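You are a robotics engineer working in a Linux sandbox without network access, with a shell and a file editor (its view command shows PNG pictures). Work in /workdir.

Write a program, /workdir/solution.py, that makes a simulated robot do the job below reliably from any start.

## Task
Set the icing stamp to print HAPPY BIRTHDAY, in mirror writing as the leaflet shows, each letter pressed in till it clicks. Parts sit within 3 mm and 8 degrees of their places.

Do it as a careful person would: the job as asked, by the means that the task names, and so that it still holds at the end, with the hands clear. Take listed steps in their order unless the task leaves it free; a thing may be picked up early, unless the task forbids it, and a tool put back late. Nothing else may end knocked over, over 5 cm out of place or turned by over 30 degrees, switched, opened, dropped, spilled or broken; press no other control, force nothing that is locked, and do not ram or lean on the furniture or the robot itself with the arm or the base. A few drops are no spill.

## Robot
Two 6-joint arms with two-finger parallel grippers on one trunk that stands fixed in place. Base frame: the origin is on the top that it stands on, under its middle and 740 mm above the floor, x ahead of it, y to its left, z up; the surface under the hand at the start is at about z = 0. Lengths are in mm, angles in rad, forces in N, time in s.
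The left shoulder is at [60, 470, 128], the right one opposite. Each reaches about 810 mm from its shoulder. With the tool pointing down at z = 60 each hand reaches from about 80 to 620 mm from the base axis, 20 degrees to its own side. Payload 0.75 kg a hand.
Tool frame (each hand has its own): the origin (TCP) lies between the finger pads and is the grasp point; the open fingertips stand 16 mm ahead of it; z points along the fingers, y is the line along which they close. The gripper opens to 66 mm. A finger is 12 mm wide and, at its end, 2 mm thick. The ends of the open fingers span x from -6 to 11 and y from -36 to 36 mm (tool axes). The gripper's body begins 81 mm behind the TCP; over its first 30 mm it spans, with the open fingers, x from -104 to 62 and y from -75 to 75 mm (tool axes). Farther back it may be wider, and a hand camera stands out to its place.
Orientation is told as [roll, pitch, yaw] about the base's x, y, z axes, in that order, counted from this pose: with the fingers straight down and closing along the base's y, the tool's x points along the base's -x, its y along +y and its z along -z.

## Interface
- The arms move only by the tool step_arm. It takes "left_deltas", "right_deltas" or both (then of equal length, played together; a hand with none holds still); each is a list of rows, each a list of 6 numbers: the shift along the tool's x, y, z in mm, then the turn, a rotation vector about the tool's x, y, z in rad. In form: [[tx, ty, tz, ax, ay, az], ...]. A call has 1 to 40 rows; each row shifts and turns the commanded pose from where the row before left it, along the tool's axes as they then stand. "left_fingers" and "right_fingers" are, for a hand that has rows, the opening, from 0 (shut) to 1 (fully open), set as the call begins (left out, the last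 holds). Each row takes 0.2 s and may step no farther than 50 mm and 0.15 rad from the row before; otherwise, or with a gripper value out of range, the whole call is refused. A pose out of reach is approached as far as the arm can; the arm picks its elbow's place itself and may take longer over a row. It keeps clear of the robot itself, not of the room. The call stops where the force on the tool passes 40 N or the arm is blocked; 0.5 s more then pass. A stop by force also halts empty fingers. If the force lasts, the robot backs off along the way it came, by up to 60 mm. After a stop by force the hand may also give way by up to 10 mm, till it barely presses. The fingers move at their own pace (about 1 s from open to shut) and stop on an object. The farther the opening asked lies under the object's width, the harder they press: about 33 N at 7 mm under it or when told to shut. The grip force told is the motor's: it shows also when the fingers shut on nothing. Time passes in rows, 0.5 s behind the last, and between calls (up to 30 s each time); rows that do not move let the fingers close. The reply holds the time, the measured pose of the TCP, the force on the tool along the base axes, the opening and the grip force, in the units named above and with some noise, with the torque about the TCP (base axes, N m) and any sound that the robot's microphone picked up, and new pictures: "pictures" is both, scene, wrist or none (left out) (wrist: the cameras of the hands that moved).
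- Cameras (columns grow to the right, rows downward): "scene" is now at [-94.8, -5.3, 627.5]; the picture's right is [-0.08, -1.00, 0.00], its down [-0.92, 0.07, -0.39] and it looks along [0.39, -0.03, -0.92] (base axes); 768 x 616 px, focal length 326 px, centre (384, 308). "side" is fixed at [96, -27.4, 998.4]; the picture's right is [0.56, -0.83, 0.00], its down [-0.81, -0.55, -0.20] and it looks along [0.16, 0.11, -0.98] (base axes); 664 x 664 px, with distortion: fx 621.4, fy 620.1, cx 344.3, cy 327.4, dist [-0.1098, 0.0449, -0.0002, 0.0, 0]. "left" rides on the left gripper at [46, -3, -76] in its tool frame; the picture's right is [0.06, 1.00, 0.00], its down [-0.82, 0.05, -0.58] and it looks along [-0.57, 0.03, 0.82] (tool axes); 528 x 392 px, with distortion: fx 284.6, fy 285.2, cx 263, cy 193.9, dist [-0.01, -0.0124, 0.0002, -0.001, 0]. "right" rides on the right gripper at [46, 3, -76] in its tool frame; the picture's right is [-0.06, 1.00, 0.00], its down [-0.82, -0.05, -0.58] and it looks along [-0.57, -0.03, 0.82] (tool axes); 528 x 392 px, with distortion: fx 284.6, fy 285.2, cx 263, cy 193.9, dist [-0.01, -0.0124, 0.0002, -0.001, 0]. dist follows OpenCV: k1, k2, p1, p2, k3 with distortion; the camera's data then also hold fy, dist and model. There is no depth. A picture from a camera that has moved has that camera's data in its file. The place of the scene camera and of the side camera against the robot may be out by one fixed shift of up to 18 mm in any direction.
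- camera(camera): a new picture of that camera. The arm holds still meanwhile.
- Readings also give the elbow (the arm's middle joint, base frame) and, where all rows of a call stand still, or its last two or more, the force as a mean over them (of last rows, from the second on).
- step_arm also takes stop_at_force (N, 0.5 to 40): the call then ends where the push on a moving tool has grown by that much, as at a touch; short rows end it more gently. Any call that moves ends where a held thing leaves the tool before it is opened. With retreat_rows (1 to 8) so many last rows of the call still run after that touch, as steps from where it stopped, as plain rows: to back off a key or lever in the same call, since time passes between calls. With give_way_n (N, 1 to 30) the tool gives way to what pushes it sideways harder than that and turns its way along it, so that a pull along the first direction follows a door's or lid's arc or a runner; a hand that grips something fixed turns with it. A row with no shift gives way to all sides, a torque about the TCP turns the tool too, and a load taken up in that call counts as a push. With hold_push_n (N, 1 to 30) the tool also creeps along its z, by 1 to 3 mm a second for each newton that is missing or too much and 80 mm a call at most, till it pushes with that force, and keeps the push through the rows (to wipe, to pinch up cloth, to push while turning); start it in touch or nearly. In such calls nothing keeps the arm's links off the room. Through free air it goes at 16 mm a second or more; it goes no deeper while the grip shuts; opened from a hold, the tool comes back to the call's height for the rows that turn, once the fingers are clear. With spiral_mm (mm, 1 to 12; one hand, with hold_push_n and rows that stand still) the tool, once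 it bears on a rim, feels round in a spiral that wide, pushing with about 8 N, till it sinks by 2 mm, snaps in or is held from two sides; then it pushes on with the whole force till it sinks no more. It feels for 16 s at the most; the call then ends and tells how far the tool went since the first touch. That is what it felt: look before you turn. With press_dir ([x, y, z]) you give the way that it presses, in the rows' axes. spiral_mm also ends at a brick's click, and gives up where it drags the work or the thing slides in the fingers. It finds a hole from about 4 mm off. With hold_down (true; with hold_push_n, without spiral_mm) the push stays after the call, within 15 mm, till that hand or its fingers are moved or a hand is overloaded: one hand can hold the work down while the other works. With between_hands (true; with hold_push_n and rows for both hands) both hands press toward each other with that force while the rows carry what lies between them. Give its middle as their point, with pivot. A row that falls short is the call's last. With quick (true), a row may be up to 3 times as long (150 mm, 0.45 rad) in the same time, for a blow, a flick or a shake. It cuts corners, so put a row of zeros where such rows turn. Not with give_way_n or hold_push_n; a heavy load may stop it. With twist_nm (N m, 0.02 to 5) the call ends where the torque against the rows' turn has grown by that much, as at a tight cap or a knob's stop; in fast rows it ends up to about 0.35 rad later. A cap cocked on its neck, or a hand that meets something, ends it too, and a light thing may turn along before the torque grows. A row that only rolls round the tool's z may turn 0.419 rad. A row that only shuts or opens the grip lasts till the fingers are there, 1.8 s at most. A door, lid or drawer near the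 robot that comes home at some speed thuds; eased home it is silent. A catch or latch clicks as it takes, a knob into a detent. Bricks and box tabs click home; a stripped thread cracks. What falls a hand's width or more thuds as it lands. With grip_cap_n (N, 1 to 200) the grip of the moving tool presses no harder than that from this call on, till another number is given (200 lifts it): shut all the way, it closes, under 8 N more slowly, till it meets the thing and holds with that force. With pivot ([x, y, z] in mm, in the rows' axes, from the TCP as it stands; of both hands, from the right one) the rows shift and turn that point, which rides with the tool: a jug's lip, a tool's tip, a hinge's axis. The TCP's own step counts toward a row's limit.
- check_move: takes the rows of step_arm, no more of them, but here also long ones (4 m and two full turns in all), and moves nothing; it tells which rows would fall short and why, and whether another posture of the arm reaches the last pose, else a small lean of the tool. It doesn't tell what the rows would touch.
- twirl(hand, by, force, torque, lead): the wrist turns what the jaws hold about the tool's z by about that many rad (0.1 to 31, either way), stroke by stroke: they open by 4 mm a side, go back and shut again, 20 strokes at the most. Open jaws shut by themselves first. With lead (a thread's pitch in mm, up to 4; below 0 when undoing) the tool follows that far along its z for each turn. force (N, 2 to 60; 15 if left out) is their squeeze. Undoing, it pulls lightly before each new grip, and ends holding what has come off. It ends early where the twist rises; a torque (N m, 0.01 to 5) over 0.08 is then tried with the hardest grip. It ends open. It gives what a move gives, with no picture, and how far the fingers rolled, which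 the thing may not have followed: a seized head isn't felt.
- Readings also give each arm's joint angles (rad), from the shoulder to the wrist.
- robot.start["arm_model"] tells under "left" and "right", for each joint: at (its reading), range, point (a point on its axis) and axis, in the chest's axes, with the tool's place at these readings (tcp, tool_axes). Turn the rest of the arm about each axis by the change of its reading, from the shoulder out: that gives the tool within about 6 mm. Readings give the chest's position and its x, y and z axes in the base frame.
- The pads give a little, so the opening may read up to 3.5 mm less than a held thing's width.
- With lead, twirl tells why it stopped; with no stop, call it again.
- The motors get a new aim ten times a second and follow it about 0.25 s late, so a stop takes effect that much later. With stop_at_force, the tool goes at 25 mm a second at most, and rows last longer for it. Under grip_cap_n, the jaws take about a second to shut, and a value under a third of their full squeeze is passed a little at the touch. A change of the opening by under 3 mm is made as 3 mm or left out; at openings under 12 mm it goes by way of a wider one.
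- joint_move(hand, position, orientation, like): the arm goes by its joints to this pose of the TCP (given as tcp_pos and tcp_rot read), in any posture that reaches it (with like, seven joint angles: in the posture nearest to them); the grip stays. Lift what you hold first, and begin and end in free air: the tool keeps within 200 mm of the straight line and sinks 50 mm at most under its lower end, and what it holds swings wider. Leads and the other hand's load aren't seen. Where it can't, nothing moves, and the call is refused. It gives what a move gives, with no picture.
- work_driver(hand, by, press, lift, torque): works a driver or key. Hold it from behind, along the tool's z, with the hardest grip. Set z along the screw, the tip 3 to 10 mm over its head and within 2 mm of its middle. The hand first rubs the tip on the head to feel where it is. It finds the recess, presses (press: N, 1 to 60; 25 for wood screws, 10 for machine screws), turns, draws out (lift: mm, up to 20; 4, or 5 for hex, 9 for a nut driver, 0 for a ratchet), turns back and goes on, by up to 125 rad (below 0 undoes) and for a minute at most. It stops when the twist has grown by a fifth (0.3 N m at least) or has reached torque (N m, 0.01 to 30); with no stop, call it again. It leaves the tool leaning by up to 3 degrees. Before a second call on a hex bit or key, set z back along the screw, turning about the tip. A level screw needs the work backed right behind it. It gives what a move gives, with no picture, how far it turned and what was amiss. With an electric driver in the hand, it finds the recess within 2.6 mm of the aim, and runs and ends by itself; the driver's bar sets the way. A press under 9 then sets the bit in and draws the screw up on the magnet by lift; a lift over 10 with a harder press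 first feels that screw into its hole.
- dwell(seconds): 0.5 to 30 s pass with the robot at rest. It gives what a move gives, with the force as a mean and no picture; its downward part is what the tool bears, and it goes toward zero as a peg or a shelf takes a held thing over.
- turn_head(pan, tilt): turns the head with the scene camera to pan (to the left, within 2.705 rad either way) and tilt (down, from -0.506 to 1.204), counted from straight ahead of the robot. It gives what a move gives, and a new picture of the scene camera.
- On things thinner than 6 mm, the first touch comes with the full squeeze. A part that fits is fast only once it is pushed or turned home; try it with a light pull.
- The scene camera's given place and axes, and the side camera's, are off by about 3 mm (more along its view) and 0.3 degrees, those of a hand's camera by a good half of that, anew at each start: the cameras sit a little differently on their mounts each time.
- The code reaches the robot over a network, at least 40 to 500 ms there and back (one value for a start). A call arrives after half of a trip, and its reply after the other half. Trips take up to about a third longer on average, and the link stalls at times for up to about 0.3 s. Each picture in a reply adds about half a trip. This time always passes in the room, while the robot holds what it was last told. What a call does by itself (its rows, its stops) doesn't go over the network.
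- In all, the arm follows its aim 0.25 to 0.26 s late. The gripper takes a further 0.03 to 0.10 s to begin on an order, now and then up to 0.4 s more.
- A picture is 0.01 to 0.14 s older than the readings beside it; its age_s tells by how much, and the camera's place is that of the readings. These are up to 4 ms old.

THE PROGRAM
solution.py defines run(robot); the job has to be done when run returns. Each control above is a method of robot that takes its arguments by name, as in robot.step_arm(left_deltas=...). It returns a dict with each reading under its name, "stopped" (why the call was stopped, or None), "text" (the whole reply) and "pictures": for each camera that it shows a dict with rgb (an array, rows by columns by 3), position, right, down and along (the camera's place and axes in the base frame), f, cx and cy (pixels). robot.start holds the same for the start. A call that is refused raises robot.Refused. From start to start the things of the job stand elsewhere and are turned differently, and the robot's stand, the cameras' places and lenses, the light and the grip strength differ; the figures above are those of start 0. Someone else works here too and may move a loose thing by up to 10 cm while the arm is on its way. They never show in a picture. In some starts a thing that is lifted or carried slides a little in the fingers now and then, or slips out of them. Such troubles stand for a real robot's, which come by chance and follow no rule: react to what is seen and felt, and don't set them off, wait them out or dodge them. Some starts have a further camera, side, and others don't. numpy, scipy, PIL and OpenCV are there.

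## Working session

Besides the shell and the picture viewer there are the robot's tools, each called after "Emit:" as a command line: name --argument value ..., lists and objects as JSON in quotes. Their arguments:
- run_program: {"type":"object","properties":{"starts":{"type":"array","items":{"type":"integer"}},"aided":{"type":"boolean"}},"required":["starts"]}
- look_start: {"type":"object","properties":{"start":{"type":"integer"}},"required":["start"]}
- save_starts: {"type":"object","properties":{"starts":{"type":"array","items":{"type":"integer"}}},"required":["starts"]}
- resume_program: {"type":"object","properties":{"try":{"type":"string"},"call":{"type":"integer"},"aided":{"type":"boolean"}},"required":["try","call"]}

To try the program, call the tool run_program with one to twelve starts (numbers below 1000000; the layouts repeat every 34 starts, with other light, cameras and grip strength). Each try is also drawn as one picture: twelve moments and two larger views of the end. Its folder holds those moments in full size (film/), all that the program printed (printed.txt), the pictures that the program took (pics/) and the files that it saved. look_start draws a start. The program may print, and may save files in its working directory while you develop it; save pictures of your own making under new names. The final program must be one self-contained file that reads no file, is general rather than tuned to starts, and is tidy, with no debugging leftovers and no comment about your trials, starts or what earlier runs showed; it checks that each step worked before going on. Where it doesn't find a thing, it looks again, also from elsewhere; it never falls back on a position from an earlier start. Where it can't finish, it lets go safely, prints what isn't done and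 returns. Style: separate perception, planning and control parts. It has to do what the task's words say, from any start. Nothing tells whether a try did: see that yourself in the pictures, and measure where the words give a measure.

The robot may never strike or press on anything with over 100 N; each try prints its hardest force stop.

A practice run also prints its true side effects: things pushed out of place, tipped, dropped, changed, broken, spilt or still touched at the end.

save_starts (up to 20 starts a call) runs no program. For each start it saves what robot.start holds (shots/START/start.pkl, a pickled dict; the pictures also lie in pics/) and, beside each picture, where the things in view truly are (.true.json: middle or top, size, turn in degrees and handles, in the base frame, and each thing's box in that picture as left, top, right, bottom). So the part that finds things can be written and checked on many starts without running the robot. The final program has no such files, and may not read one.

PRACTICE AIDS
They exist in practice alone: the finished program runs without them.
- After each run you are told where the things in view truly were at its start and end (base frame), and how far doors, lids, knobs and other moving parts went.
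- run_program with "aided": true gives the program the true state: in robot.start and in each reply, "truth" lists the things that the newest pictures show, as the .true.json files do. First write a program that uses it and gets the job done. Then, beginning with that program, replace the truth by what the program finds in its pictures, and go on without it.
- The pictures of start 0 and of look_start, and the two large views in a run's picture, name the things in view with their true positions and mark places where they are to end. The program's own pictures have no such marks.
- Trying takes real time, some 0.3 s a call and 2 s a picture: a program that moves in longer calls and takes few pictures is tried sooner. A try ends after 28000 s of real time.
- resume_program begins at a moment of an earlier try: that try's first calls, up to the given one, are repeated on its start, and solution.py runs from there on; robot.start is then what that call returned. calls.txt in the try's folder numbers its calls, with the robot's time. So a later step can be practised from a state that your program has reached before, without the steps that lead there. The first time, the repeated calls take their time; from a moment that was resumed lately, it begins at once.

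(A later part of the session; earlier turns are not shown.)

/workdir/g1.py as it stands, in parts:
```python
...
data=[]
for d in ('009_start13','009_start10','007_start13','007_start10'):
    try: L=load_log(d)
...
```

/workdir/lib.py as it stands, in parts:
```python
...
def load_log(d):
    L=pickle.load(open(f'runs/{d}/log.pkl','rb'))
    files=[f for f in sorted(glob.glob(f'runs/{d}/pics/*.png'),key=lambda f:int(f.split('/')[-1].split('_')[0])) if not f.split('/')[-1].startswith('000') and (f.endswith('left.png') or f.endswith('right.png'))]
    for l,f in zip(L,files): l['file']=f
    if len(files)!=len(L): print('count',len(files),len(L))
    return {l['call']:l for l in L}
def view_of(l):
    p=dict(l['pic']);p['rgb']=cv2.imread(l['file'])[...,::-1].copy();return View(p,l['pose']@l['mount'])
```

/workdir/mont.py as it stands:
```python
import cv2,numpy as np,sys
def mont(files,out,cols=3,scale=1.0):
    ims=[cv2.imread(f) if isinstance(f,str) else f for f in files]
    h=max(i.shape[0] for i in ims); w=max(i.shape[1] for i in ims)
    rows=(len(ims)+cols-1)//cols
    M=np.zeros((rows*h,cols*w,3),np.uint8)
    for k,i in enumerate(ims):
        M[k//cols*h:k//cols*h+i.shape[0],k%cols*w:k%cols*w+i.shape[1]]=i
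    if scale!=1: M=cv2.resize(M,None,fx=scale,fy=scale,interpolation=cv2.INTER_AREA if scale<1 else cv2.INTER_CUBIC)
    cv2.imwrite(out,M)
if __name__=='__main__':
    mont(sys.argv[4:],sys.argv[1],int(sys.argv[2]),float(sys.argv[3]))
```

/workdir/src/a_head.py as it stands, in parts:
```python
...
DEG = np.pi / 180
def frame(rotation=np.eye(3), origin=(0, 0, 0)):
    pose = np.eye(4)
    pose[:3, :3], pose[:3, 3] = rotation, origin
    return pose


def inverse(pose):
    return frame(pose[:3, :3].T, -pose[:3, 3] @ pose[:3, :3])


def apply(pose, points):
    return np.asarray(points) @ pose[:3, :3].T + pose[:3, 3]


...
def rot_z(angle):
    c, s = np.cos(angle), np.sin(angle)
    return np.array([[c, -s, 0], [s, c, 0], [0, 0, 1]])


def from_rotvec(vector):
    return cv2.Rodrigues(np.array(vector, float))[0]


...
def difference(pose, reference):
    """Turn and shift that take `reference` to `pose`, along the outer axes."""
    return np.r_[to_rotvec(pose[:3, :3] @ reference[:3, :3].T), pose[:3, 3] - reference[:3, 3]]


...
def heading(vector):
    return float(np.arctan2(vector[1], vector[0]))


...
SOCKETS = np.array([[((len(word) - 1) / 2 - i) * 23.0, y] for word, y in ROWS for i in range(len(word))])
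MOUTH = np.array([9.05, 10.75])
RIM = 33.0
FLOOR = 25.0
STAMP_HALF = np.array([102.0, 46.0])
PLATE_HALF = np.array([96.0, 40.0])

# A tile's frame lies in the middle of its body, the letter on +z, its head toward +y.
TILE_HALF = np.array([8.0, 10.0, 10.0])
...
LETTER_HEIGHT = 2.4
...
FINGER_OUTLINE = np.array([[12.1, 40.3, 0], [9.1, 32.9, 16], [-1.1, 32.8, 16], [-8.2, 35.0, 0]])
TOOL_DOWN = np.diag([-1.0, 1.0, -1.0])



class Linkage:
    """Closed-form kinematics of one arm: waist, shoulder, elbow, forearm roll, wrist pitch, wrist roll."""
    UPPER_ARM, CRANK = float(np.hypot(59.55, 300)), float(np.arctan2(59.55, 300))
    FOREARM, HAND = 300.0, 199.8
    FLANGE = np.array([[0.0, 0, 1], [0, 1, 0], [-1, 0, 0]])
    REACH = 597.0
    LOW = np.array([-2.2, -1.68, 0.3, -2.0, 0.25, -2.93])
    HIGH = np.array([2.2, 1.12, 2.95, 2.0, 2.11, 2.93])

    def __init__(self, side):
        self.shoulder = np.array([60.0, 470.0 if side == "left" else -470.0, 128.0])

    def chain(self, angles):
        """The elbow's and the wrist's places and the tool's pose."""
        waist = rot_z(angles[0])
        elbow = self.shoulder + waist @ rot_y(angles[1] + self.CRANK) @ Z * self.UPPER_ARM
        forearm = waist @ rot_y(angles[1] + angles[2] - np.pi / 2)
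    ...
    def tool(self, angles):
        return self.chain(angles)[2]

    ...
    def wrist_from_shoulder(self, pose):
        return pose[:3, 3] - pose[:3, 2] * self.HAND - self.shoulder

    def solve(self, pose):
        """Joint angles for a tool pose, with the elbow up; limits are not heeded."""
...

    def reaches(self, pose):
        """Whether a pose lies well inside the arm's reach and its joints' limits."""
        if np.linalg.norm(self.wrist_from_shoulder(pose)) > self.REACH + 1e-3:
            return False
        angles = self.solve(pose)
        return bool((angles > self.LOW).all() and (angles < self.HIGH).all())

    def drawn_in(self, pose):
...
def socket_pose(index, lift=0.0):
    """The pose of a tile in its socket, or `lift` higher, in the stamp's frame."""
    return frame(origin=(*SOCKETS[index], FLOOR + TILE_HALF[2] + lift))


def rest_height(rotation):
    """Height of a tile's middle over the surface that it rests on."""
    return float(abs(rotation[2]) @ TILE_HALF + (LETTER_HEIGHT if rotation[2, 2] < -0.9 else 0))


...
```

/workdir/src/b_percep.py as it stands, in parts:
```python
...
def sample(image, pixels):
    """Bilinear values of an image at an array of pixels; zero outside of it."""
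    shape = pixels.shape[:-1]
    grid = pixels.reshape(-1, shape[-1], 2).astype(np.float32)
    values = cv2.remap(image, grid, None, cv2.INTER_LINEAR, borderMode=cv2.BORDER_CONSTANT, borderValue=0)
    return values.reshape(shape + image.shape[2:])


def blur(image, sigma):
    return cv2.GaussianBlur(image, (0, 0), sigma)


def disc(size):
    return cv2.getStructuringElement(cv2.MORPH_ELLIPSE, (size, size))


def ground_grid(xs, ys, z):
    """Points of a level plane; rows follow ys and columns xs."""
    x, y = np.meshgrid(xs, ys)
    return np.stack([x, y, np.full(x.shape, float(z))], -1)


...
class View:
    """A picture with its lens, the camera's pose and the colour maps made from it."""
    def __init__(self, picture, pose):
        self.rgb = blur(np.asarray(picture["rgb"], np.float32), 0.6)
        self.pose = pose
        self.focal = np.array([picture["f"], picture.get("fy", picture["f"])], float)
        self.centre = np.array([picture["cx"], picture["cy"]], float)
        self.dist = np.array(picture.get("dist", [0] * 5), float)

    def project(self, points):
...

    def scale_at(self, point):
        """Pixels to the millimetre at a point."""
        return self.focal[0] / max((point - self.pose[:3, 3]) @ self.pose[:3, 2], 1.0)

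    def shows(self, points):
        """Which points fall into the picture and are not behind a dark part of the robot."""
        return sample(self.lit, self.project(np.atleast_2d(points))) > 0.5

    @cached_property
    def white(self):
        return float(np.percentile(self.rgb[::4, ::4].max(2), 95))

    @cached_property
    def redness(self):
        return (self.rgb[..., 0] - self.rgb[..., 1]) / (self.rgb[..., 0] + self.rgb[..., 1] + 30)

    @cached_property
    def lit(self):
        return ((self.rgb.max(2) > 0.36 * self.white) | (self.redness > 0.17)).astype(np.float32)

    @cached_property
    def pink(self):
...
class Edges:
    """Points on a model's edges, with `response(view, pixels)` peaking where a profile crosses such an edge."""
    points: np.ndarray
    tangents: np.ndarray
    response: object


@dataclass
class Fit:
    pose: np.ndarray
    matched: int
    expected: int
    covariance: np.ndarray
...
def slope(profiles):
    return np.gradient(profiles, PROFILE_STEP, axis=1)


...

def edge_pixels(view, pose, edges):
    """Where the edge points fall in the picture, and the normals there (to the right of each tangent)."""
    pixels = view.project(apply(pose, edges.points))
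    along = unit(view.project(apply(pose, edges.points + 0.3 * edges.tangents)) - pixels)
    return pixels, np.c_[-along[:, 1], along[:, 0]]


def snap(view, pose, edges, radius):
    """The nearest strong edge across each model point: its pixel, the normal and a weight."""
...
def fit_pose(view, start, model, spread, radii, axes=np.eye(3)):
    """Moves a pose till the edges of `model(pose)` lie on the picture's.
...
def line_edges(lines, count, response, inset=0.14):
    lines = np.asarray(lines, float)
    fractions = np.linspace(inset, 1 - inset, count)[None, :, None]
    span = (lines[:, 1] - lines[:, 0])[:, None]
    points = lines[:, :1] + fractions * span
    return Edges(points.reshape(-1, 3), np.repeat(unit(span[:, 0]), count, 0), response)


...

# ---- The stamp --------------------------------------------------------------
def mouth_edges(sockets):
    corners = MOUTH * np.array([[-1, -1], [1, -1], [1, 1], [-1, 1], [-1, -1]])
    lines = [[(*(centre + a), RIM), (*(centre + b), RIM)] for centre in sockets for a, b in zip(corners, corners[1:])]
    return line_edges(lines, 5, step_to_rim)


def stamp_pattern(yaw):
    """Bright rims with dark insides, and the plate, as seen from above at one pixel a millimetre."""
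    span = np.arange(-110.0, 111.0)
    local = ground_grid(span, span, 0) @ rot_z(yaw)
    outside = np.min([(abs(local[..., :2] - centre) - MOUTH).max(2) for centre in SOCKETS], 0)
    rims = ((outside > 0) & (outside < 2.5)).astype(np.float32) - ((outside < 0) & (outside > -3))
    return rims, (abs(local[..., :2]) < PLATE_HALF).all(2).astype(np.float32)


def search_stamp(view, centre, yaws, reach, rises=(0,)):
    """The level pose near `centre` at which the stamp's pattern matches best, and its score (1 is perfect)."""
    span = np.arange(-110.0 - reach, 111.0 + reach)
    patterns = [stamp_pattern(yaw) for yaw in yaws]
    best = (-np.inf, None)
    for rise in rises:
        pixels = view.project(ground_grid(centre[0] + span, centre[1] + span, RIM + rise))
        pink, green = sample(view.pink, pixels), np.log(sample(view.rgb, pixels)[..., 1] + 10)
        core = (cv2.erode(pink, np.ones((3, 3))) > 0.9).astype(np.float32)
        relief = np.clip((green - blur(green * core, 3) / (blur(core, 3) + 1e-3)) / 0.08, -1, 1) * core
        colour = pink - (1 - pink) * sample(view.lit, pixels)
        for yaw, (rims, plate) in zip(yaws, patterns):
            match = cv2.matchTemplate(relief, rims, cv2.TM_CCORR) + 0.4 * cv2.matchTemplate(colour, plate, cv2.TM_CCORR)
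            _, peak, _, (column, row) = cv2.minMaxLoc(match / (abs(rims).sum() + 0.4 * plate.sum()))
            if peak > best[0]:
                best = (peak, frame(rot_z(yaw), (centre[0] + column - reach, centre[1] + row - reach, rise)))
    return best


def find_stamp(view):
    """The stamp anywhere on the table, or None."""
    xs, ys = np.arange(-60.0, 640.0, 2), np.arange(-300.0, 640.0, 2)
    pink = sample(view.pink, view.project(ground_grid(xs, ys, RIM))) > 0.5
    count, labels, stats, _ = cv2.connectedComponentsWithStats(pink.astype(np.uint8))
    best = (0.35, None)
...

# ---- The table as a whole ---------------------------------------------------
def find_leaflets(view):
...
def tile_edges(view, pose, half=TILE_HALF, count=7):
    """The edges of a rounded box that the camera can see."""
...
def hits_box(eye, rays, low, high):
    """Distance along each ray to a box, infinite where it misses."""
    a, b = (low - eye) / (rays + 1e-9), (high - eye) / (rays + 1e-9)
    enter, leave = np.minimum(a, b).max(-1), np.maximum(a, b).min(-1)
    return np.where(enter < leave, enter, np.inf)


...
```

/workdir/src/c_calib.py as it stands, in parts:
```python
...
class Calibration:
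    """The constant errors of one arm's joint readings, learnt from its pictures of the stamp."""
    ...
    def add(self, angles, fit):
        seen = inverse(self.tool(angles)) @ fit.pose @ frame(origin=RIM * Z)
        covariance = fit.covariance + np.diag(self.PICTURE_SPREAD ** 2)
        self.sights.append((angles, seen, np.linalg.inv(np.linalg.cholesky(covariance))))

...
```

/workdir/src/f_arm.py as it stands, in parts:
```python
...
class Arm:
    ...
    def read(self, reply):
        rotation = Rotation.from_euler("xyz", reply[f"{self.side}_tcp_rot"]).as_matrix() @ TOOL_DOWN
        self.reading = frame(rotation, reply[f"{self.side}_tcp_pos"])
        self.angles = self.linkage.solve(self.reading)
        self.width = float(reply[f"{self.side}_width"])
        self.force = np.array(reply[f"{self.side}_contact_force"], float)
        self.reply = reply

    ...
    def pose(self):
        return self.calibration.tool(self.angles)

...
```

View /workdir/v/a.png

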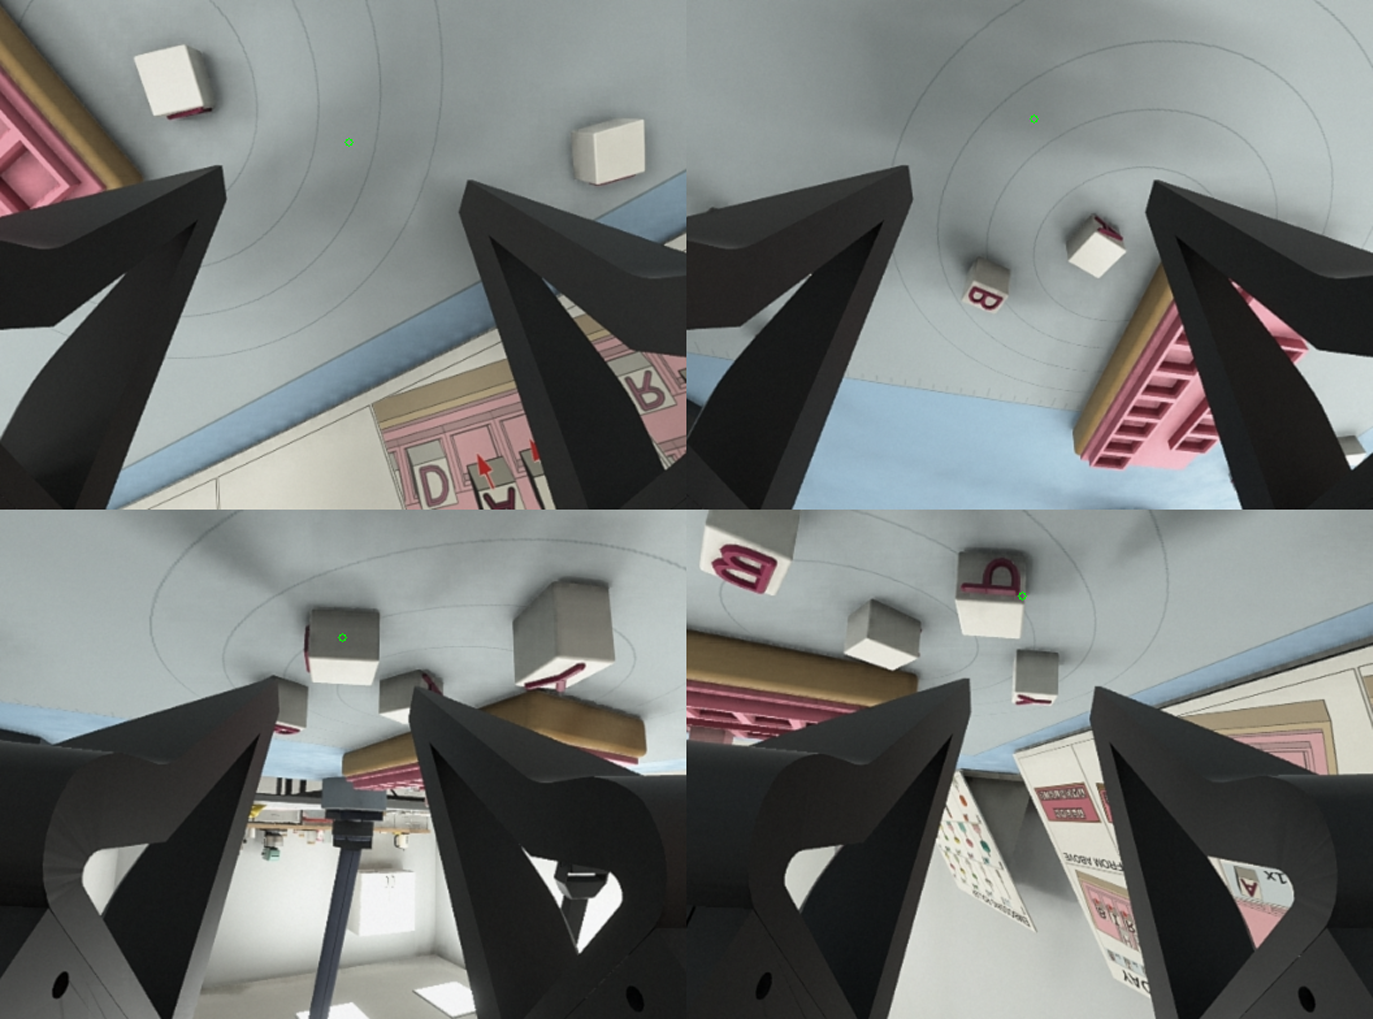

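```bash
cd /workdir && rm -f v/a.png; python - <<'E'
exec(open('lib.py').read())
L=load_log('009_start13')
ims=[]
for c,l in L.items():
    if c>76: break
    v=view_of(l);g=sample(v.rgb,v.project(ground_grid(np.arange(320,480,1.),np.arange(270,130,-1.),12)))[...,::-1].astype(np.uint8).copy()
    if g.mean()>40: cv2.putText(g,f"{c} {l['side'][0]} {l['pose'][:3,3].round().astype(int)}",(2,12),0,.38,(0,255,0),1);ims.append(g)
mont(ims,'v/a.png',7,1.2)
E
```

```text
(no output)
```

View /workdir/v/a.png

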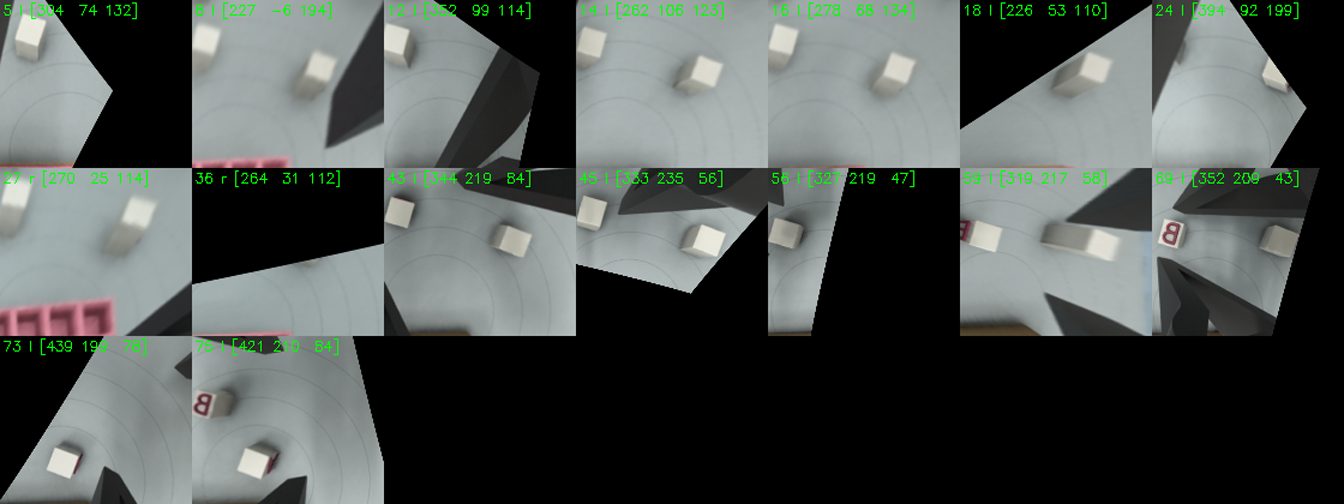

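```bash
cd /workdir && python - <<'E'
import re
p='src/a_head.py';s=open(p).read()
s=s.replace('''FLOOR = 25.0
STAMP_HALF = np.array([102.0, 46.0])
PLATE_HALF = np.array([96.0, 40.0])
''','''FLOOR = 26.0
STAMP_HALF = np.array([102.0, 46.0])
PLATE_HALF = np.array([98.0, 41.8])
PLATE_THICKNESS = 1.5
WALL = 2.6
''')
s=s.replace('''TOOL_DOWN = np.diag([-1.0, 1.0, -1.0])


''','''TOOL_DOWN = np.diag([-1.0, 1.0, -1.0])

''')
s=s.replace('''    LOW = np.array([-2.2, -1.68, 0.3, -2.0, 0.25, -2.93])
    HIGH = np.array([2.2, 1.12, 2.95, 2.0, 2.11, 2.93])
''','''    LOW = np.array([-2.2, -0.8, 0.3, -2.0, 0.25, -2.93])
    HIGH = np.array([2.2, 1.12, 2.95, 2.0, 2.11, 2.93])
    STIFFNESS = np.array([43.0, 265.0, 227.0, 10.0, 37.0, 10.4]) * 1e3
''')
s=s.replace('''    def reaches(self, pose):
        """Whether a pose lies well inside the arm's reach and its joints' limits."""
        if np.linalg.norm(self.wrist_from_shoulder(pose)) > self.REACH + 1e-3:
            return False
        angles = self.solve(pose)
        return bool((angles > self.LOW).all() and (angles < self.HIGH).all())
''','''    def reaches(self, pose, slack=0.0):
        """Whether a pose lies well inside the arm's reach and its joints' limits."""
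        if np.linalg.norm(self.wrist_from_shoulder(pose)) > self.REACH + 1e-3:
            return False
        angles = self.solve(pose)
        return bool((angles > self.LOW - slack).all() and (angles < self.HIGH + slack).all())

    def give(self, angles, point, force):
        """How far the joints' commands must lead for a point of the tool to push with a force."""
        places = np.array([apply(self.tool(angles + turn), point) for turn in 1e-4 * np.eye(6)])
        return (places - apply(self.tool(angles), point)) / 1e-4 @ force / self.STIFFNESS
''')
s=s.replace('''def rest_height(rotation):''','''def corners(low, high):
    return np.array(list(product(*zip(low, high))), float)


def tile_box(margin=0.0):
    """The lowest and the highest corner of a tile with its letter."""
    return -TILE_HALF - margin, TILE_HALF + LETTER_HEIGHT * Z + margin


def rest_height(rotation):''')
open(p,'w').write(s)

p='src/b_percep.py';s=open(p).read()
s=s.replace('''        self.rgb = blur(np.asarray(picture["rgb"], np.float32), 0.6)
        self.pose = pose
''','''        self.picture, self.pose = picture, pose
        self.rgb = blur(np.asarray(picture["rgb"], np.float32), 0.6)
''')
s=s.replace('''    def scale_at(self, point):''','''    def without(self, points):
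        """This view with the thing that spans these points blacked out."""
        view = View(self.picture, self.pose)
        cv2.fillConvexPoly(view.rgb, cv2.convexHull(np.rint(self.project(points)).astype(np.int32)), (0, 0, 0))
        return view

    def scale_at(self, point):''')
s=s.replace('''    @cached_property
    def pink(self):''','''    @cached_property
    def clear(self):
        return cv2.erode(self.lit, disc(7), borderValue=0)

    @cached_property
    def pink(self):''')
s=s.replace('''    tangents: np.ndarray
    response: object
''','''    tangents: np.ndarray
    response: object

    def kept(self, which):
        return Edges(self.points[which], self.tangents[which], self.response)

    def shifted(self, shift):
        return Edges(self.points + shift, self.tangents, self.response)
''')
s=s.replace('''def edge_pixels(view''','''def step_from_pink(view, pixels):
    colours = sample(view.rgb, pixels)
    return -slope(colours @ [1.0, -2.0, 1.0] / (colours.sum(2) + 30)) / 0.025


def edge_pixels(view''')
a=s.index('# ---- The stamp ----');b=s.index('# ---- The table as a whole')
s=s[:a]+'''# ---- The stamp --------------------------------------------------------------
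ROUND_A_BOX = np.array([[-1, -1], [1, -1], [1, 1], [-1, 1], [-1, -1]])


def stamp_edges(view, stamp, seated):
    """The edges of the empty sockets, the plate and the seated tiles that the camera can see."""
    eye = apply(inverse(stamp), view.pose[:3, 3])
    groups = [tile_edges(view, stamp @ socket_pose(index), count=4).shifted(socket_pose(index)[:3, 3]) for index in seated]
    for index in set(range(len(SOCKETS))) - set(seated):
        mouth = np.c_[SOCKETS[index] + MOUTH * ROUND_A_BOX, [RIM] * 5]
        groups.append(line_edges(list(zip(mouth, mouth[1:])), 5, step_to_rim))
    for a, b in zip(PLATE_HALF * ROUND_A_BOX, PLATE_HALF * ROUND_A_BOX[1:]):
        z = FLOOR - PLATE_THICKNESS * ((eye[:2] - a) @ (a + b) > 0)
        groups.append(line_edges([[(*a, z), (*b, z)]], int(np.linalg.norm(b - a) / 6), step_from_pink, 0.04))
    covers = [(np.r_[centre - MOUTH - WALL, FLOOR], np.r_[centre + MOUTH + WALL, RIM - 0.1]) for centre in SOCKETS]
    covers += [socket_pose(index)[:3, 3] + np.outer([-1, 1], TILE_HALF - 0.7) for index in seated]
    shown = []
    for edges in groups:
        rays = edges.points - eye
        free = np.min([hits_box(eye, rays, low, high) for low, high in covers], 0) > 1
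        shown.append(edges.kept(free & (sample(view.clear, view.project(apply(stamp, edges.points))) > 0.5)))
    return [edges for edges in shown if len(edges.points)]


def stamp_pattern(yaw, seated, eye):
    """The stamp seen from `eye` and laid into the plane of its rims, at one pixel a millimetre.

    The first image has bright rims round dark mouths; the second has pink against white.
    """
    def paint(image, points, value):
        points = points @ rot_z(yaw).T
        flat = eye + (points - eye) * ((RIM - eye[2]) / (points[:, 2] - eye[2]))[:, None]
        outline = cv2.convexHull(np.rint((flat[:, :2] + 120) * 16).astype(np.int32))
        cv2.fillConvexPoly(image, outline, value, shift=4)

    rims, plate = np.zeros((2, 241, 241), np.float32)
    paint(plate, corners((*(1 - PLATE_HALF), FLOOR), (*(PLATE_HALF - 1), FLOOR)), 1)
    for (margin, value), centre in product(((2.0, 1), (-0.5, -1), (-3.5, 0)), SOCKETS):
        paint(rims, corners((*(centre - MOUTH - margin), RIM), (*(centre + MOUTH + margin), RIM)), value)
    for index in seated:
        tile = apply(socket_pose(index), corners(TILE_HALF * [-1, -1, -0.3], TILE_HALF))
        paint(rims, tile, 0)
        paint(plate, tile, -1)
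    return rims, plate


def search_stamp(view, centre, yaws, reach, seated, rises=(0,)):
    """The score (1 is perfect) and the level pose near `centre` at which the stamp's pattern matches best."""
    span = np.arange(-120.0 - reach, 121.0 + reach)
    patterns = [stamp_pattern(yaw, seated, view.pose[:3, 3] - (*centre, 0)) for yaw in yaws]
    best = (-np.inf, None)
    for rise in rises:
        pixels = view.project(ground_grid(centre[0] + span, centre[1] + span, RIM + rise))
        pink, green = sample(view.pink, pixels), np.log(sample(view.rgb, pixels)[..., 1] + 10)
        core = (cv2.erode(pink, np.ones((3, 3))) > 0.9).astype(np.float32)
        relief = np.clip((green - blur(green * core, 3) / (blur(core, 3) + 1e-3)) / 0.08, -1, 1) * core
        colour = pink - (1 - pink) * sample(view.lit, pixels)
        for yaw, (rims, plate) in zip(yaws, patterns):
            match = cv2.matchTemplate(relief, rims, cv2.TM_CCORR) + 0.6 * cv2.matchTemplate(colour, plate, cv2.TM_CCORR)
            _, peak, _, (column, row) = cv2.minMaxLoc(match / (abs(rims).sum() + 0.6 * abs(plate).sum()))
            if peak > best[0]:
                best = (peak, frame(rot_z(yaw), (centre[0] + column - reach, centre[1] + row - reach, rise)))
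    return best


def find_stamp(view, seated):
    """The stamp anywhere on the table, or None."""
    xs, ys = np.arange(-60.0, 640.0, 2), np.arange(-300.0, 640.0, 2)
    pink = sample(view.pink, view.project(ground_grid(xs, ys, RIM))) > 0.5
    count, labels, stats, _ = cv2.connectedComponentsWithStats(pink.astype(np.uint8))
    best = (0.35, None)
    for label in range(1, count):
        if not 4000 < 4 * stats[label, cv2.CC_STAT_AREA] < 30000:
            continue
        rows, columns = np.nonzero(labels == label)
        centre, (long, short), angle = cv2.minAreaRect(np.c_[xs[columns], ys[rows]].astype(np.float32))
        yaw = angle * DEG + (np.pi / 2 if long < short else 0)
        yaws = [yaw + half + turn * DEG for half in (0, np.pi) for turn in np.arange(-5, 5.1, 1)]
        best = max(best, search_stamp(view, centre, yaws, 20, seated, (-14, 0, 14)), key=lambda found: found[0])
    return best[1]


def fit_stamp(view, guess, spread, radii, seated):
    """Fits the stamp's edges, or gives None; the pose turns about the middle of the rims."""
    groups = [edges.shifted(-RIM * Z) for edges in stamp_edges(view, guess, seated)]
    if not groups:
        return None
    fit = fit_pose(view, guess @ frame(origin=RIM * Z), lambda _: groups, spread, radii)
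    fit.pose = fit.pose @ frame(origin=-RIM * Z)
    return fit if fit.matched >= 30 and fit.share > 0.5 else None


'''+s[b:]
open(p,'w').write(s)
E
cat > g2.py <<'E'
exec(open('lib.py').read())
L=load_log('009_start13')
ims=[]
for c,l in L.items():
    if c>346 or l['where'] not in('sight_socket','insert','calibrate'): continue
    v=view_of(l);t0=time.time()
    for k,g,r in l['fits']:
        if k=='tile': v=v.without(apply(r,corners(*tile_box(1.5))))
    S=l['stamp']
    sc,g=search_stamp(v,S[:2,3],heading(S[:3,0])+np.arange(-6,6.1,2)*DEG,110,l['seated'])
    f=fit_stamp(v,g,[.01,.01,.03,3,3,3] if l['where']!='calibrate' else [.08]*3+[10]*3,(5,4,3,2,1.5),l['seated'])
    old=[r for k,_,r in l['fits'] if k=='stamp']
    print(c,l['where'][:5],round(sc,2),g[:2,3]-S[:2,3],f and (f.matched,f.expected),f and old and difference(f.pose@frame(origin=RIM*Z),old[0]@frame(origin=RIM*Z))*[57,57,57,1,1,1],round(time.time()-t0,1))
    if f and c in(249,252,258,343):
        im=cv2.resize(v.rgb[...,::-1].astype(np.uint8),None,fx=2,fy=2,interpolation=cv2.INTER_CUBIC)
        for e in stamp_edges(v,f.pose,l['seated']):
            for p in v.project(apply(f.pose,e.points)): cv2.circle(im,tuple(map(int,(p*2+.5).round())),1,(0,255,0),-1)
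        ims.append(im[:540,200:800])
mont(ims,'v/a.png',2,1)
E
rm -f v/a.png;python g2.py
```

```text
5 calib 0.68 [10.  9.] (270, 288) [ 1.12 -0.32 -0.21 -2.    0.24 -0.39] 0.1
8 calib 0.85 [2. 3.] (256, 310) [-0.09  0.14  0.06 -0.27 -0.73  0.94] 0.1
10 calib 0.68 [2. 2.] (211, 287) [ 0.13 -0.23  0.02  0.09  0.24  0.25] 0.1
12 calib 0.79 [2. 3.] (270, 308) [ 1.12 -0.2  -0.13  0.54  0.15  0.63] 0.1
14 calib 0.82 [2. 2.] (217, 314) [ 3.49 -0.28  0.01 -0.04  0.02  0.8 ] 0.1
16 calib 0.85 [2. 3.] (233, 320) [ 3.34 -0.78 -0.27 -0.   -0.08  0.01] 0.1
18 calib 0.79 [3. 3.] (253, 307) [-0.05 -0.19 -0.07  0.55 -0.03 -0.63] 0.1
20 calib 0.74 [1. 3.] (201, 271) [ 0.17 -1.35  0.72  0.68  0.27  0.01] 0.1
22 calib 0.71 [2. 3.] (187, 256) [ 0.39 -1.81  0.29  0.26  0.81  2.2 ] 0.1
24 calib 0.86 [3. 3.] (316, 336) [ 0.28 -0.04 -0.06  0.2   0.12  0.24] 0.1
27 calib 0.78 [3. 8.] (198, 301) [ 0.68  0.    0.16 -2.03 -0.38  0.56] 0.1
29 calib 0.76 [-1.  2.] (236, 289) [ 1.17 -0.2  -0.18  0.02  0.14  0.09] 0.1
31 calib 0.75 [0. 0.] (196, 258) [ 1.7  -0.44 -0.14 -0.18  0.48 -0.5 ] 0.1
33 calib 0.79 [3. 1.] (231, 277) [-0.52 -0.63  0.08 -0.16  0.11  0.99] 0.1
36 calib 0.81 [0. 1.] (253, 327) [ 3.01  0.63  0.25  0.27  0.34 -0.6 ] 0.1
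38 calib 0.89 [2. 3.] (246, 333) [ 2.59 -0.62  0.06  0.1   0.05  0.88] 0.1
149 sight 0.29 [0. 1.] (92, 115) [ 1.46 -0.51 -0.3   0.09 -0.07  0.73] 0.1
151 sight 0.26 [0. 1.] (78, 102) [ 1.81 -0.43 -0.42  0.12 -0.15  0.71] 0.1
158 inser 0.31 [-1.  2.] (99, 119) [] 0.1
226 sight 0.33 [-1.  0.] (100, 122) [ 1.39 -0.47 -0.27  0.09  0.02  0.42] 0.1
230 sight 0.28 [-1.  1.] (88, 111) [ 1.82 -0.26 -0.32  0.12  0.08  0.26] 0.1
241 inser 0.34 [-2. -0.] (108, 138) [] 0.1
249 sight 0.36 [-2. -1.] (121, 140) [ 1.27 -0.22 -0.29 -0.02  0.17 -0.21] 0.1
252 sight 0.31 [-2. -1.] (105, 135) [ 1.45 -0.23 -0.4   0.1   0.31  0.35] 0.1
258 inser 0.39 [ 5. -8.] (122, 153) [] 0.1
343 sight 0.4 [ 5. -8.] (120, 138) [ 0.69 -0.09  0.29  5.85 -7.03 -4.04] 0.1
345 sight 0.36 [ 5. -8.] (106, 131) [ 0.71 -0.3  -1.31  5.82 -5.46 -5.46] 0.1
```

View /workdir/v/a.png

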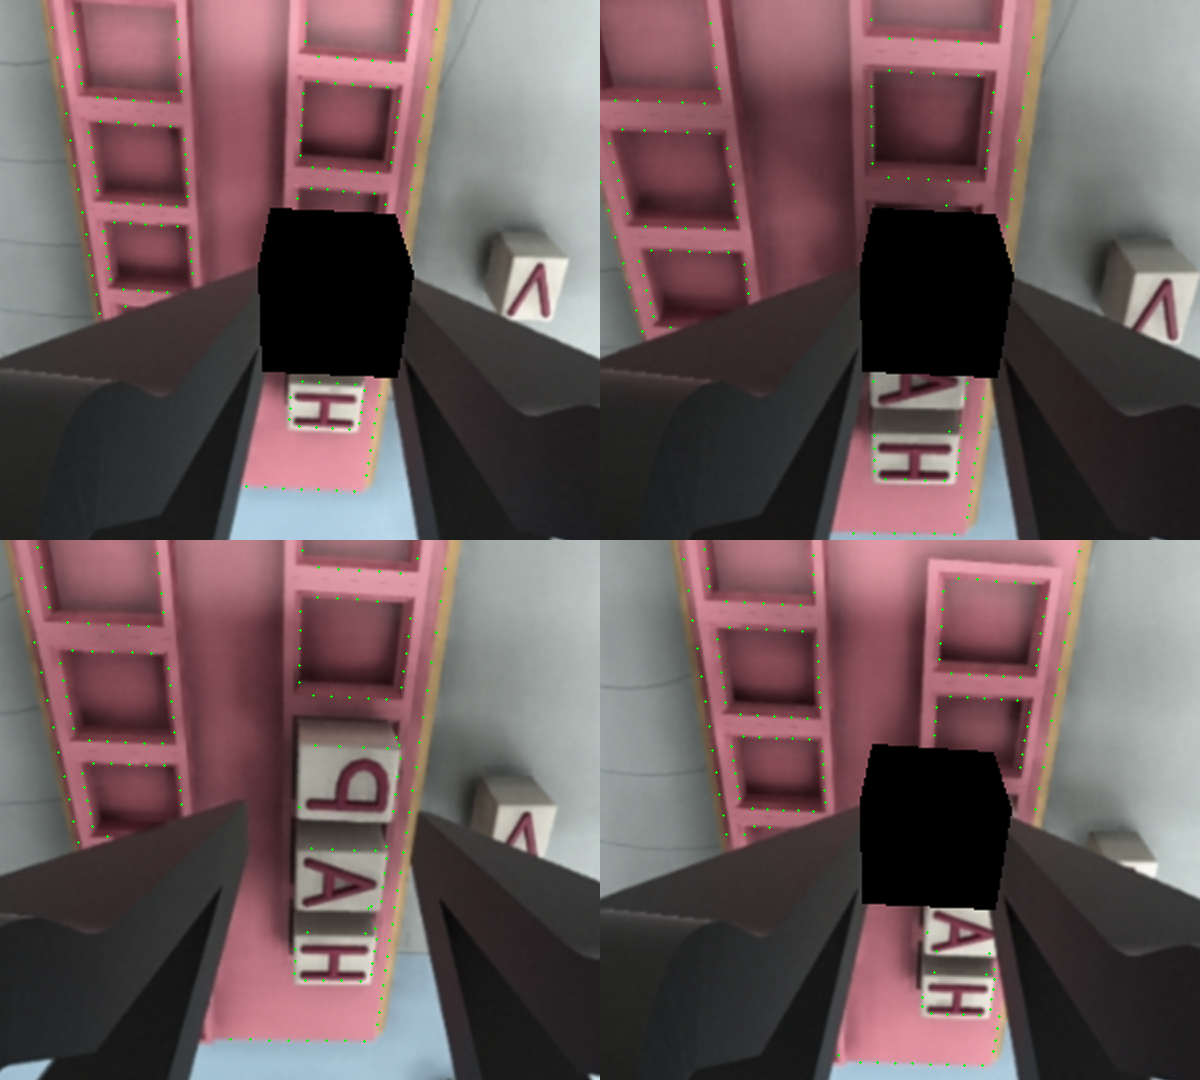

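```bash
cd /workdir && cat > g3.py <<'E'
exec(open('lib.py').read())
data=[]
for d in ('009_start13','009_start10'):
    L=load_log(d)
    for c,l in L.items():
        if c>346 or l['where'] not in('sight_socket','insert','calibrate'): continue
        v=view_of(l)
        for k,g,r in l['fits']:
            if k=='tile': v=v.without(apply(r,corners(*tile_box(1.5))))
        S=l['stamp'];sc,g=search_stamp(v,S[:2,3],heading(S[:3,0])+np.arange(-6,6.1,2)*DEG,30,l['seated'])
        f=fit_stamp(v,g,[.08]*3+[10]*3,(5,4,3,2,1.5),l['seated'])
        if f: data.append([v,f.pose,l['seated']])
print(len(data))
names='px py pz_top pz_bot ox oy mx my rowy tz mx_far my_far'.split()
def warp(P,kind,eye,x):
    P=P.copy();p=dict(zip(names,x))
    if kind is step_from_pink:
        ex=abs(abs(P[:,0])-PLATE_HALF[0])<1e-6
        P[ex,0]+=np.sign(P[ex,0])*p['px']+p['ox'];P[~ex,1]+=np.sign(P[~ex,1])*p['py']+p['oy']
        P[:,2]+=np.where(P[:,2]<FLOOR-.01,p['pz_bot'],p['pz_top'])
    elif kind is step_to_rim:
        c=SOCKETS[np.linalg.norm(P[:,None,:2]-SOCKETS,axis=2).argmin(1)];d=P[:,:2]-c;ex=abs(abs(d[:,0])-MOUTH[0])<1e-6
        far=((eye[:2]-P[:,:2])*np.sign(d))<0
        P[ex,0]+=np.sign(d[ex,0])*np.where(far[ex,0],p['mx_far'],p['mx']);P[~ex,1]+=np.sign(d[~ex,1])*np.where(far[~ex,1],p['my_far'],p['my']);P[:,1]+=np.sign(P[:,1])*p['rowy']*0
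    else: P[:,2]+=p['tz']
    return P
x=np.zeros(len(names))
for it,rad in enumerate((4,3,2,2)):
    obs=[]
    for v,P,se in data:
        eye=apply(inverse(P),v.pose[:3,3]);o=[]
        for e in stamp_edges(v,P,se):
            f,n,w=snap(v,P,Edges(warp(e.points,e.response,eye,x),e.tangents,e.response),rad);k=w>0
            o.append((e.points[k],e.response,f[k],n[k],w[k]))
        obs.append((eye,o))
    def res(i,dp,x):
        v,P,se=data[i];eye,o=obs[i];Q=P@frame(from_rotvec(dp[:3]),dp[3:])
        return np.concatenate([((v.project(apply(Q,warp(p,k,eye,x)))-f)*n).sum(1)*w for p,k,f,n,w in o if len(p)])
    for _ in range(3):
        H=np.eye(len(x))*.1;b=-.1*x;st=[]
        for i in range(len(data)):
            r=res(i,np.zeros(6),x);A=np.array([(res(i,e*1e-4,x)-r)/1e-4 for e in np.eye(6)]).T;B=np.array([(res(i,np.zeros(6),x+e*1e-3)-r)/1e-3 for e in np.eye(len(x))]).T
            w=1/(1+(r/.5)**2);Ai=np.linalg.inv(A.T@(A*w[:,None]));AB=A.T@(B*w[:,None]);Ar=A.T@(w*r)
            H+=B.T@(B*w[:,None])-AB.T@Ai@AB;b+=-(B.T@(w*r)-AB.T@Ai@Ar);st.append((Ai,AB,Ar,r))
        dx=np.linalg.solve(H,b);x=x+dx
        for d,(Ai,AB,Ar,r) in zip(data,st):
            dp=-Ai@(Ar+AB@dx);d[1]=d[1]@frame(from_rotvec(dp[:3]),dp[3:])
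    print(dict(zip(names,x.round(2).tolist())),np.median(abs(np.concatenate([s[3] for s in st]))).round(3))
E
python g3.py
```

```text
36
{'px': -0.08, 'py': 0.07, 'pz_top': 0.08, 'pz_bot': -0.59, 'ox': -0.18, 'oy': -0.3, 'mx': -0.0, 'my': 0.02, 'rowy': 0.0, 'tz': -0.03, 'mx_far': 0.17, 'my_far': -0.03} 0.253
{'px': -0.07, 'py': 0.08, 'pz_top': 0.07, 'pz_bot': -0.64, 'ox': -0.13, 'oy': -0.34, 'mx': 0.0, 'my': 0.02, 'rowy': 0.0, 'tz': 0.05, 'mx_far': 0.25, 'my_far': -0.04} 0.258
{'px': -0.06, 'py': 0.09, 'pz_top': -0.04, 'pz_bot': -0.66, 'ox': -0.07, 'oy': -0.4, 'mx': 0.04, 'my': 0.04, 'rowy': 0.0, 'tz': 0.02, 'mx_far': 0.32, 'my_far': -0.06} 0.245
{'px': -0.04, 'py': 0.1, 'pz_top': -0.07, 'pz_bot': -0.58, 'ox': -0.05, 'oy': -0.44, 'mx': 0.06, 'my': 0.02, 'rowy': 0.0, 'tz': 0.05, 'mx_far': 0.35, 'my_far': -0.06} 0.235
```

```bash
cd /workdir && sed -i 's/^PLATE_HALF = .*/PLATE_HALF = np.array([98.0, 42.0])/; s/^PLATE_THICKNESS = .*/PLATE_THICKNESS = 2.0/' src/a_head.py && cat > g4.py <<'E'
exec(open('lib.py').read())
orig=stamp_edges
for d,side in (('009_start13','left'),('009_start13','right'),('009_start10','left')):
  L=load_log(d)
  for var in ('mouth','plate','plate-.4','mouthfar'):
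    def stamp_edges(v,s,se):
        g=orig(v,s,se)
        if var=='mouth': return [e for e in g if e.response is step_to_rim]
        if var=='plate-.4': return [e.shifted([0,-.4,0]) if e.response is step_from_pink else e for e in g]
        if var=='mouthfar':
            eye=apply(inverse(s),v.pose[:3,3])
            return [e.kept(((eye-e.points)*np.cross(e.tangents,Z)).sum(1)>-0.15*(eye[2]-33)) if e.response is step_to_rim else e for e in g]
        return g
    C=Calibration(Linkage(side));sh=[]
    for c,l in L.items():
        if l['where']!='calibrate' or l['side']!=side: continue
        l['mount']=[x for x in L.values() if x['side']==side][-1]['mount']
        v=view_of(l);S=l['stamp'];g=l['fits'][-1][2]
        f=fit_stamp(v,g,[.08]*3+[10]*3,(5,4,3,2,1.5),[]);sh.append(f.share)
        f.pose=C.tool(l['angles'])@inverse(l['pose'])@f.pose
        C.add(l['angles'],f)
    S=C.solve(S,np.array([12,12,.4*DEG]))
    R=np.array([difference(C.tool(a)@s,S@frame(origin=RIM*Z)) for a,s,w in C.sights])*[57.3,57.3,57.3,1,1,1]
    R=R@np.kron(np.eye(2),S[:3,:3])
    print(d,side,var,'mean',R.mean(0),'std',R.std(0),C.offsets/DEG,np.mean(sh).round(2))
E
python g4.py
```

```text
009_start13 left mouth mean [ 0.47 -0.26 -0.04  0.04 -0.02  0.14] std [0.73 0.55 0.29 0.59 0.42 0.94] [ 0.38 -0.32  0.32 -2.21 -0.27 -1.69] 0.78
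009_start13 left plate mean [-0.55  0.19  0.    0.   -0.01  0.05] std [0.93 0.29 0.14 0.25 0.46 0.57] [ 0.2  -0.32  0.33 -2.22 -0.37 -1.95] 0.8
009_start13 left plate-.4 mean [-0.09  0.13  0.    0.01 -0.    0.02] std [0.5  0.24 0.13 0.24 0.44 0.43] [ 0.3  -0.33  0.33 -2.26 -0.36 -1.8 ] 0.82
009_start13 left mouthfar mean [-0.34  0.07 -0.    0.01  0.    0.03] std [0.58 0.22 0.12 0.22 0.47 0.44] [ 0.29 -0.36  0.32 -2.26 -0.4  -1.8 ] 0.94
009_start13 right mouth mean [ 0.64 -0.06  0.    0.01 -0.   -0.02] std [0.95 0.32 0.11 0.23 0.29 0.81] [-0.44 -0.34  0.38  1.53  0.06  0.23] 0.82
009_start13 right plate mean [-0.88  0.4   0.    0.01 -0.01 -0.08] std [0.47 0.18 0.07 0.3  0.28 0.37] [-0.84 -0.43  0.46  1.5   0.09 -0.37] 0.8
009_start13 right plate-.4 mean [-0.23  0.23  0.    0.   -0.   -0.02] std [0.65 0.18 0.06 0.26 0.2  0.41] [-0.49 -0.33  0.33  1.52  0.09  0.1 ] 0.83
009_start13 right mouthfar mean [-0.85  0.4   0.    0.   -0.01 -0.08] std [0.41 0.15 0.07 0.24 0.33 0.33] [-0.86 -0.45  0.46  1.52  0.09 -0.38] 0.93
009_start10 left mouth mean [-0.44 -0.13  0.    0.   -0.   -0.03] std [0.79 0.47 0.16 0.35 0.26 1.1 ] [-0.48 -0.22  0.15  1.09 -2.49 -3.25] 0.76
009_start10 left plate mean [ 0.32  0.29 -0.01  0.08  0.    0.05] std [0.54 0.26 0.15 0.57 0.26 0.31] [-0.35  0.1  -0.07  1.05 -2.32 -3.05] 0.78
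009_start10 left plate-.4 mean [ 0.66  0.38 -0.01  0.08 -0.    0.05] std [0.85 0.21 0.18 0.61 0.37 0.39] [-0.25  0.08 -0.02  1.06 -2.35 -2.92] 0.75Traceback (most recent call last):
  File "/workdir/g4.py", line 19, in <module>
    f=fit_stamp(v,g,[.08]*3+[10]*3,(5,4,3,2,1.5),[]);sh.append(f.share)
  File "/workdir/src/b_percep.py", line 331, in fit_stamp
    fit = fit_pose(view, guess @ frame(origin=RIM * Z), lambda _: groups, spread, radii)
  File "/workdir/src/b_percep.py", line 187, in fit_pose
    found, normals, trust = map(np.concatenate, zip(*(snap(view, pose, edges, radius) for edges in groups)))
                                                ~~~^^^^^^^^^^^^^^^^^^^^^^^^^^^^^^^^^^^^^^^^^^^^^^^^^^^^^^^^
  File "/workdir/src/b_percep.py", line 187, in <genexpr>
    found, normals, trust = map(np.concatenate, zip(*(snap(view, pose, edges, radius) for edges in groups)))
                                                      ~~~~^^^^^^^^^^^^^^^^^^^^^^^^^^^
  File "/workdir/src/b_percep.py", line 166, in snap
    value = edges.response(view, pixels[:, None] + offsets[:, None] * normals[:, None])
  File "/workdir/src/b_percep.py", line 145, in step_to_rim
    green = sample(view.rgb, pixels)[..., 1]
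            ~~~~~~^^^^^^^^^^^^^^^^^^
  File "/workdir/src/b_percep.py", line 8, in sample
    values = cv2.remap(image, grid, None, cv2.INTER_LINEAR, borderMode=cv2.BORDER_CONSTANT, borderValue=0)
cv2.error: OpenCV(4.12.0) /io/opencv/modules/imgproc/src/imgwarp.cpp:1703: error: (-215:Assertion failed) !_map1.empty() in function 'remap'
```

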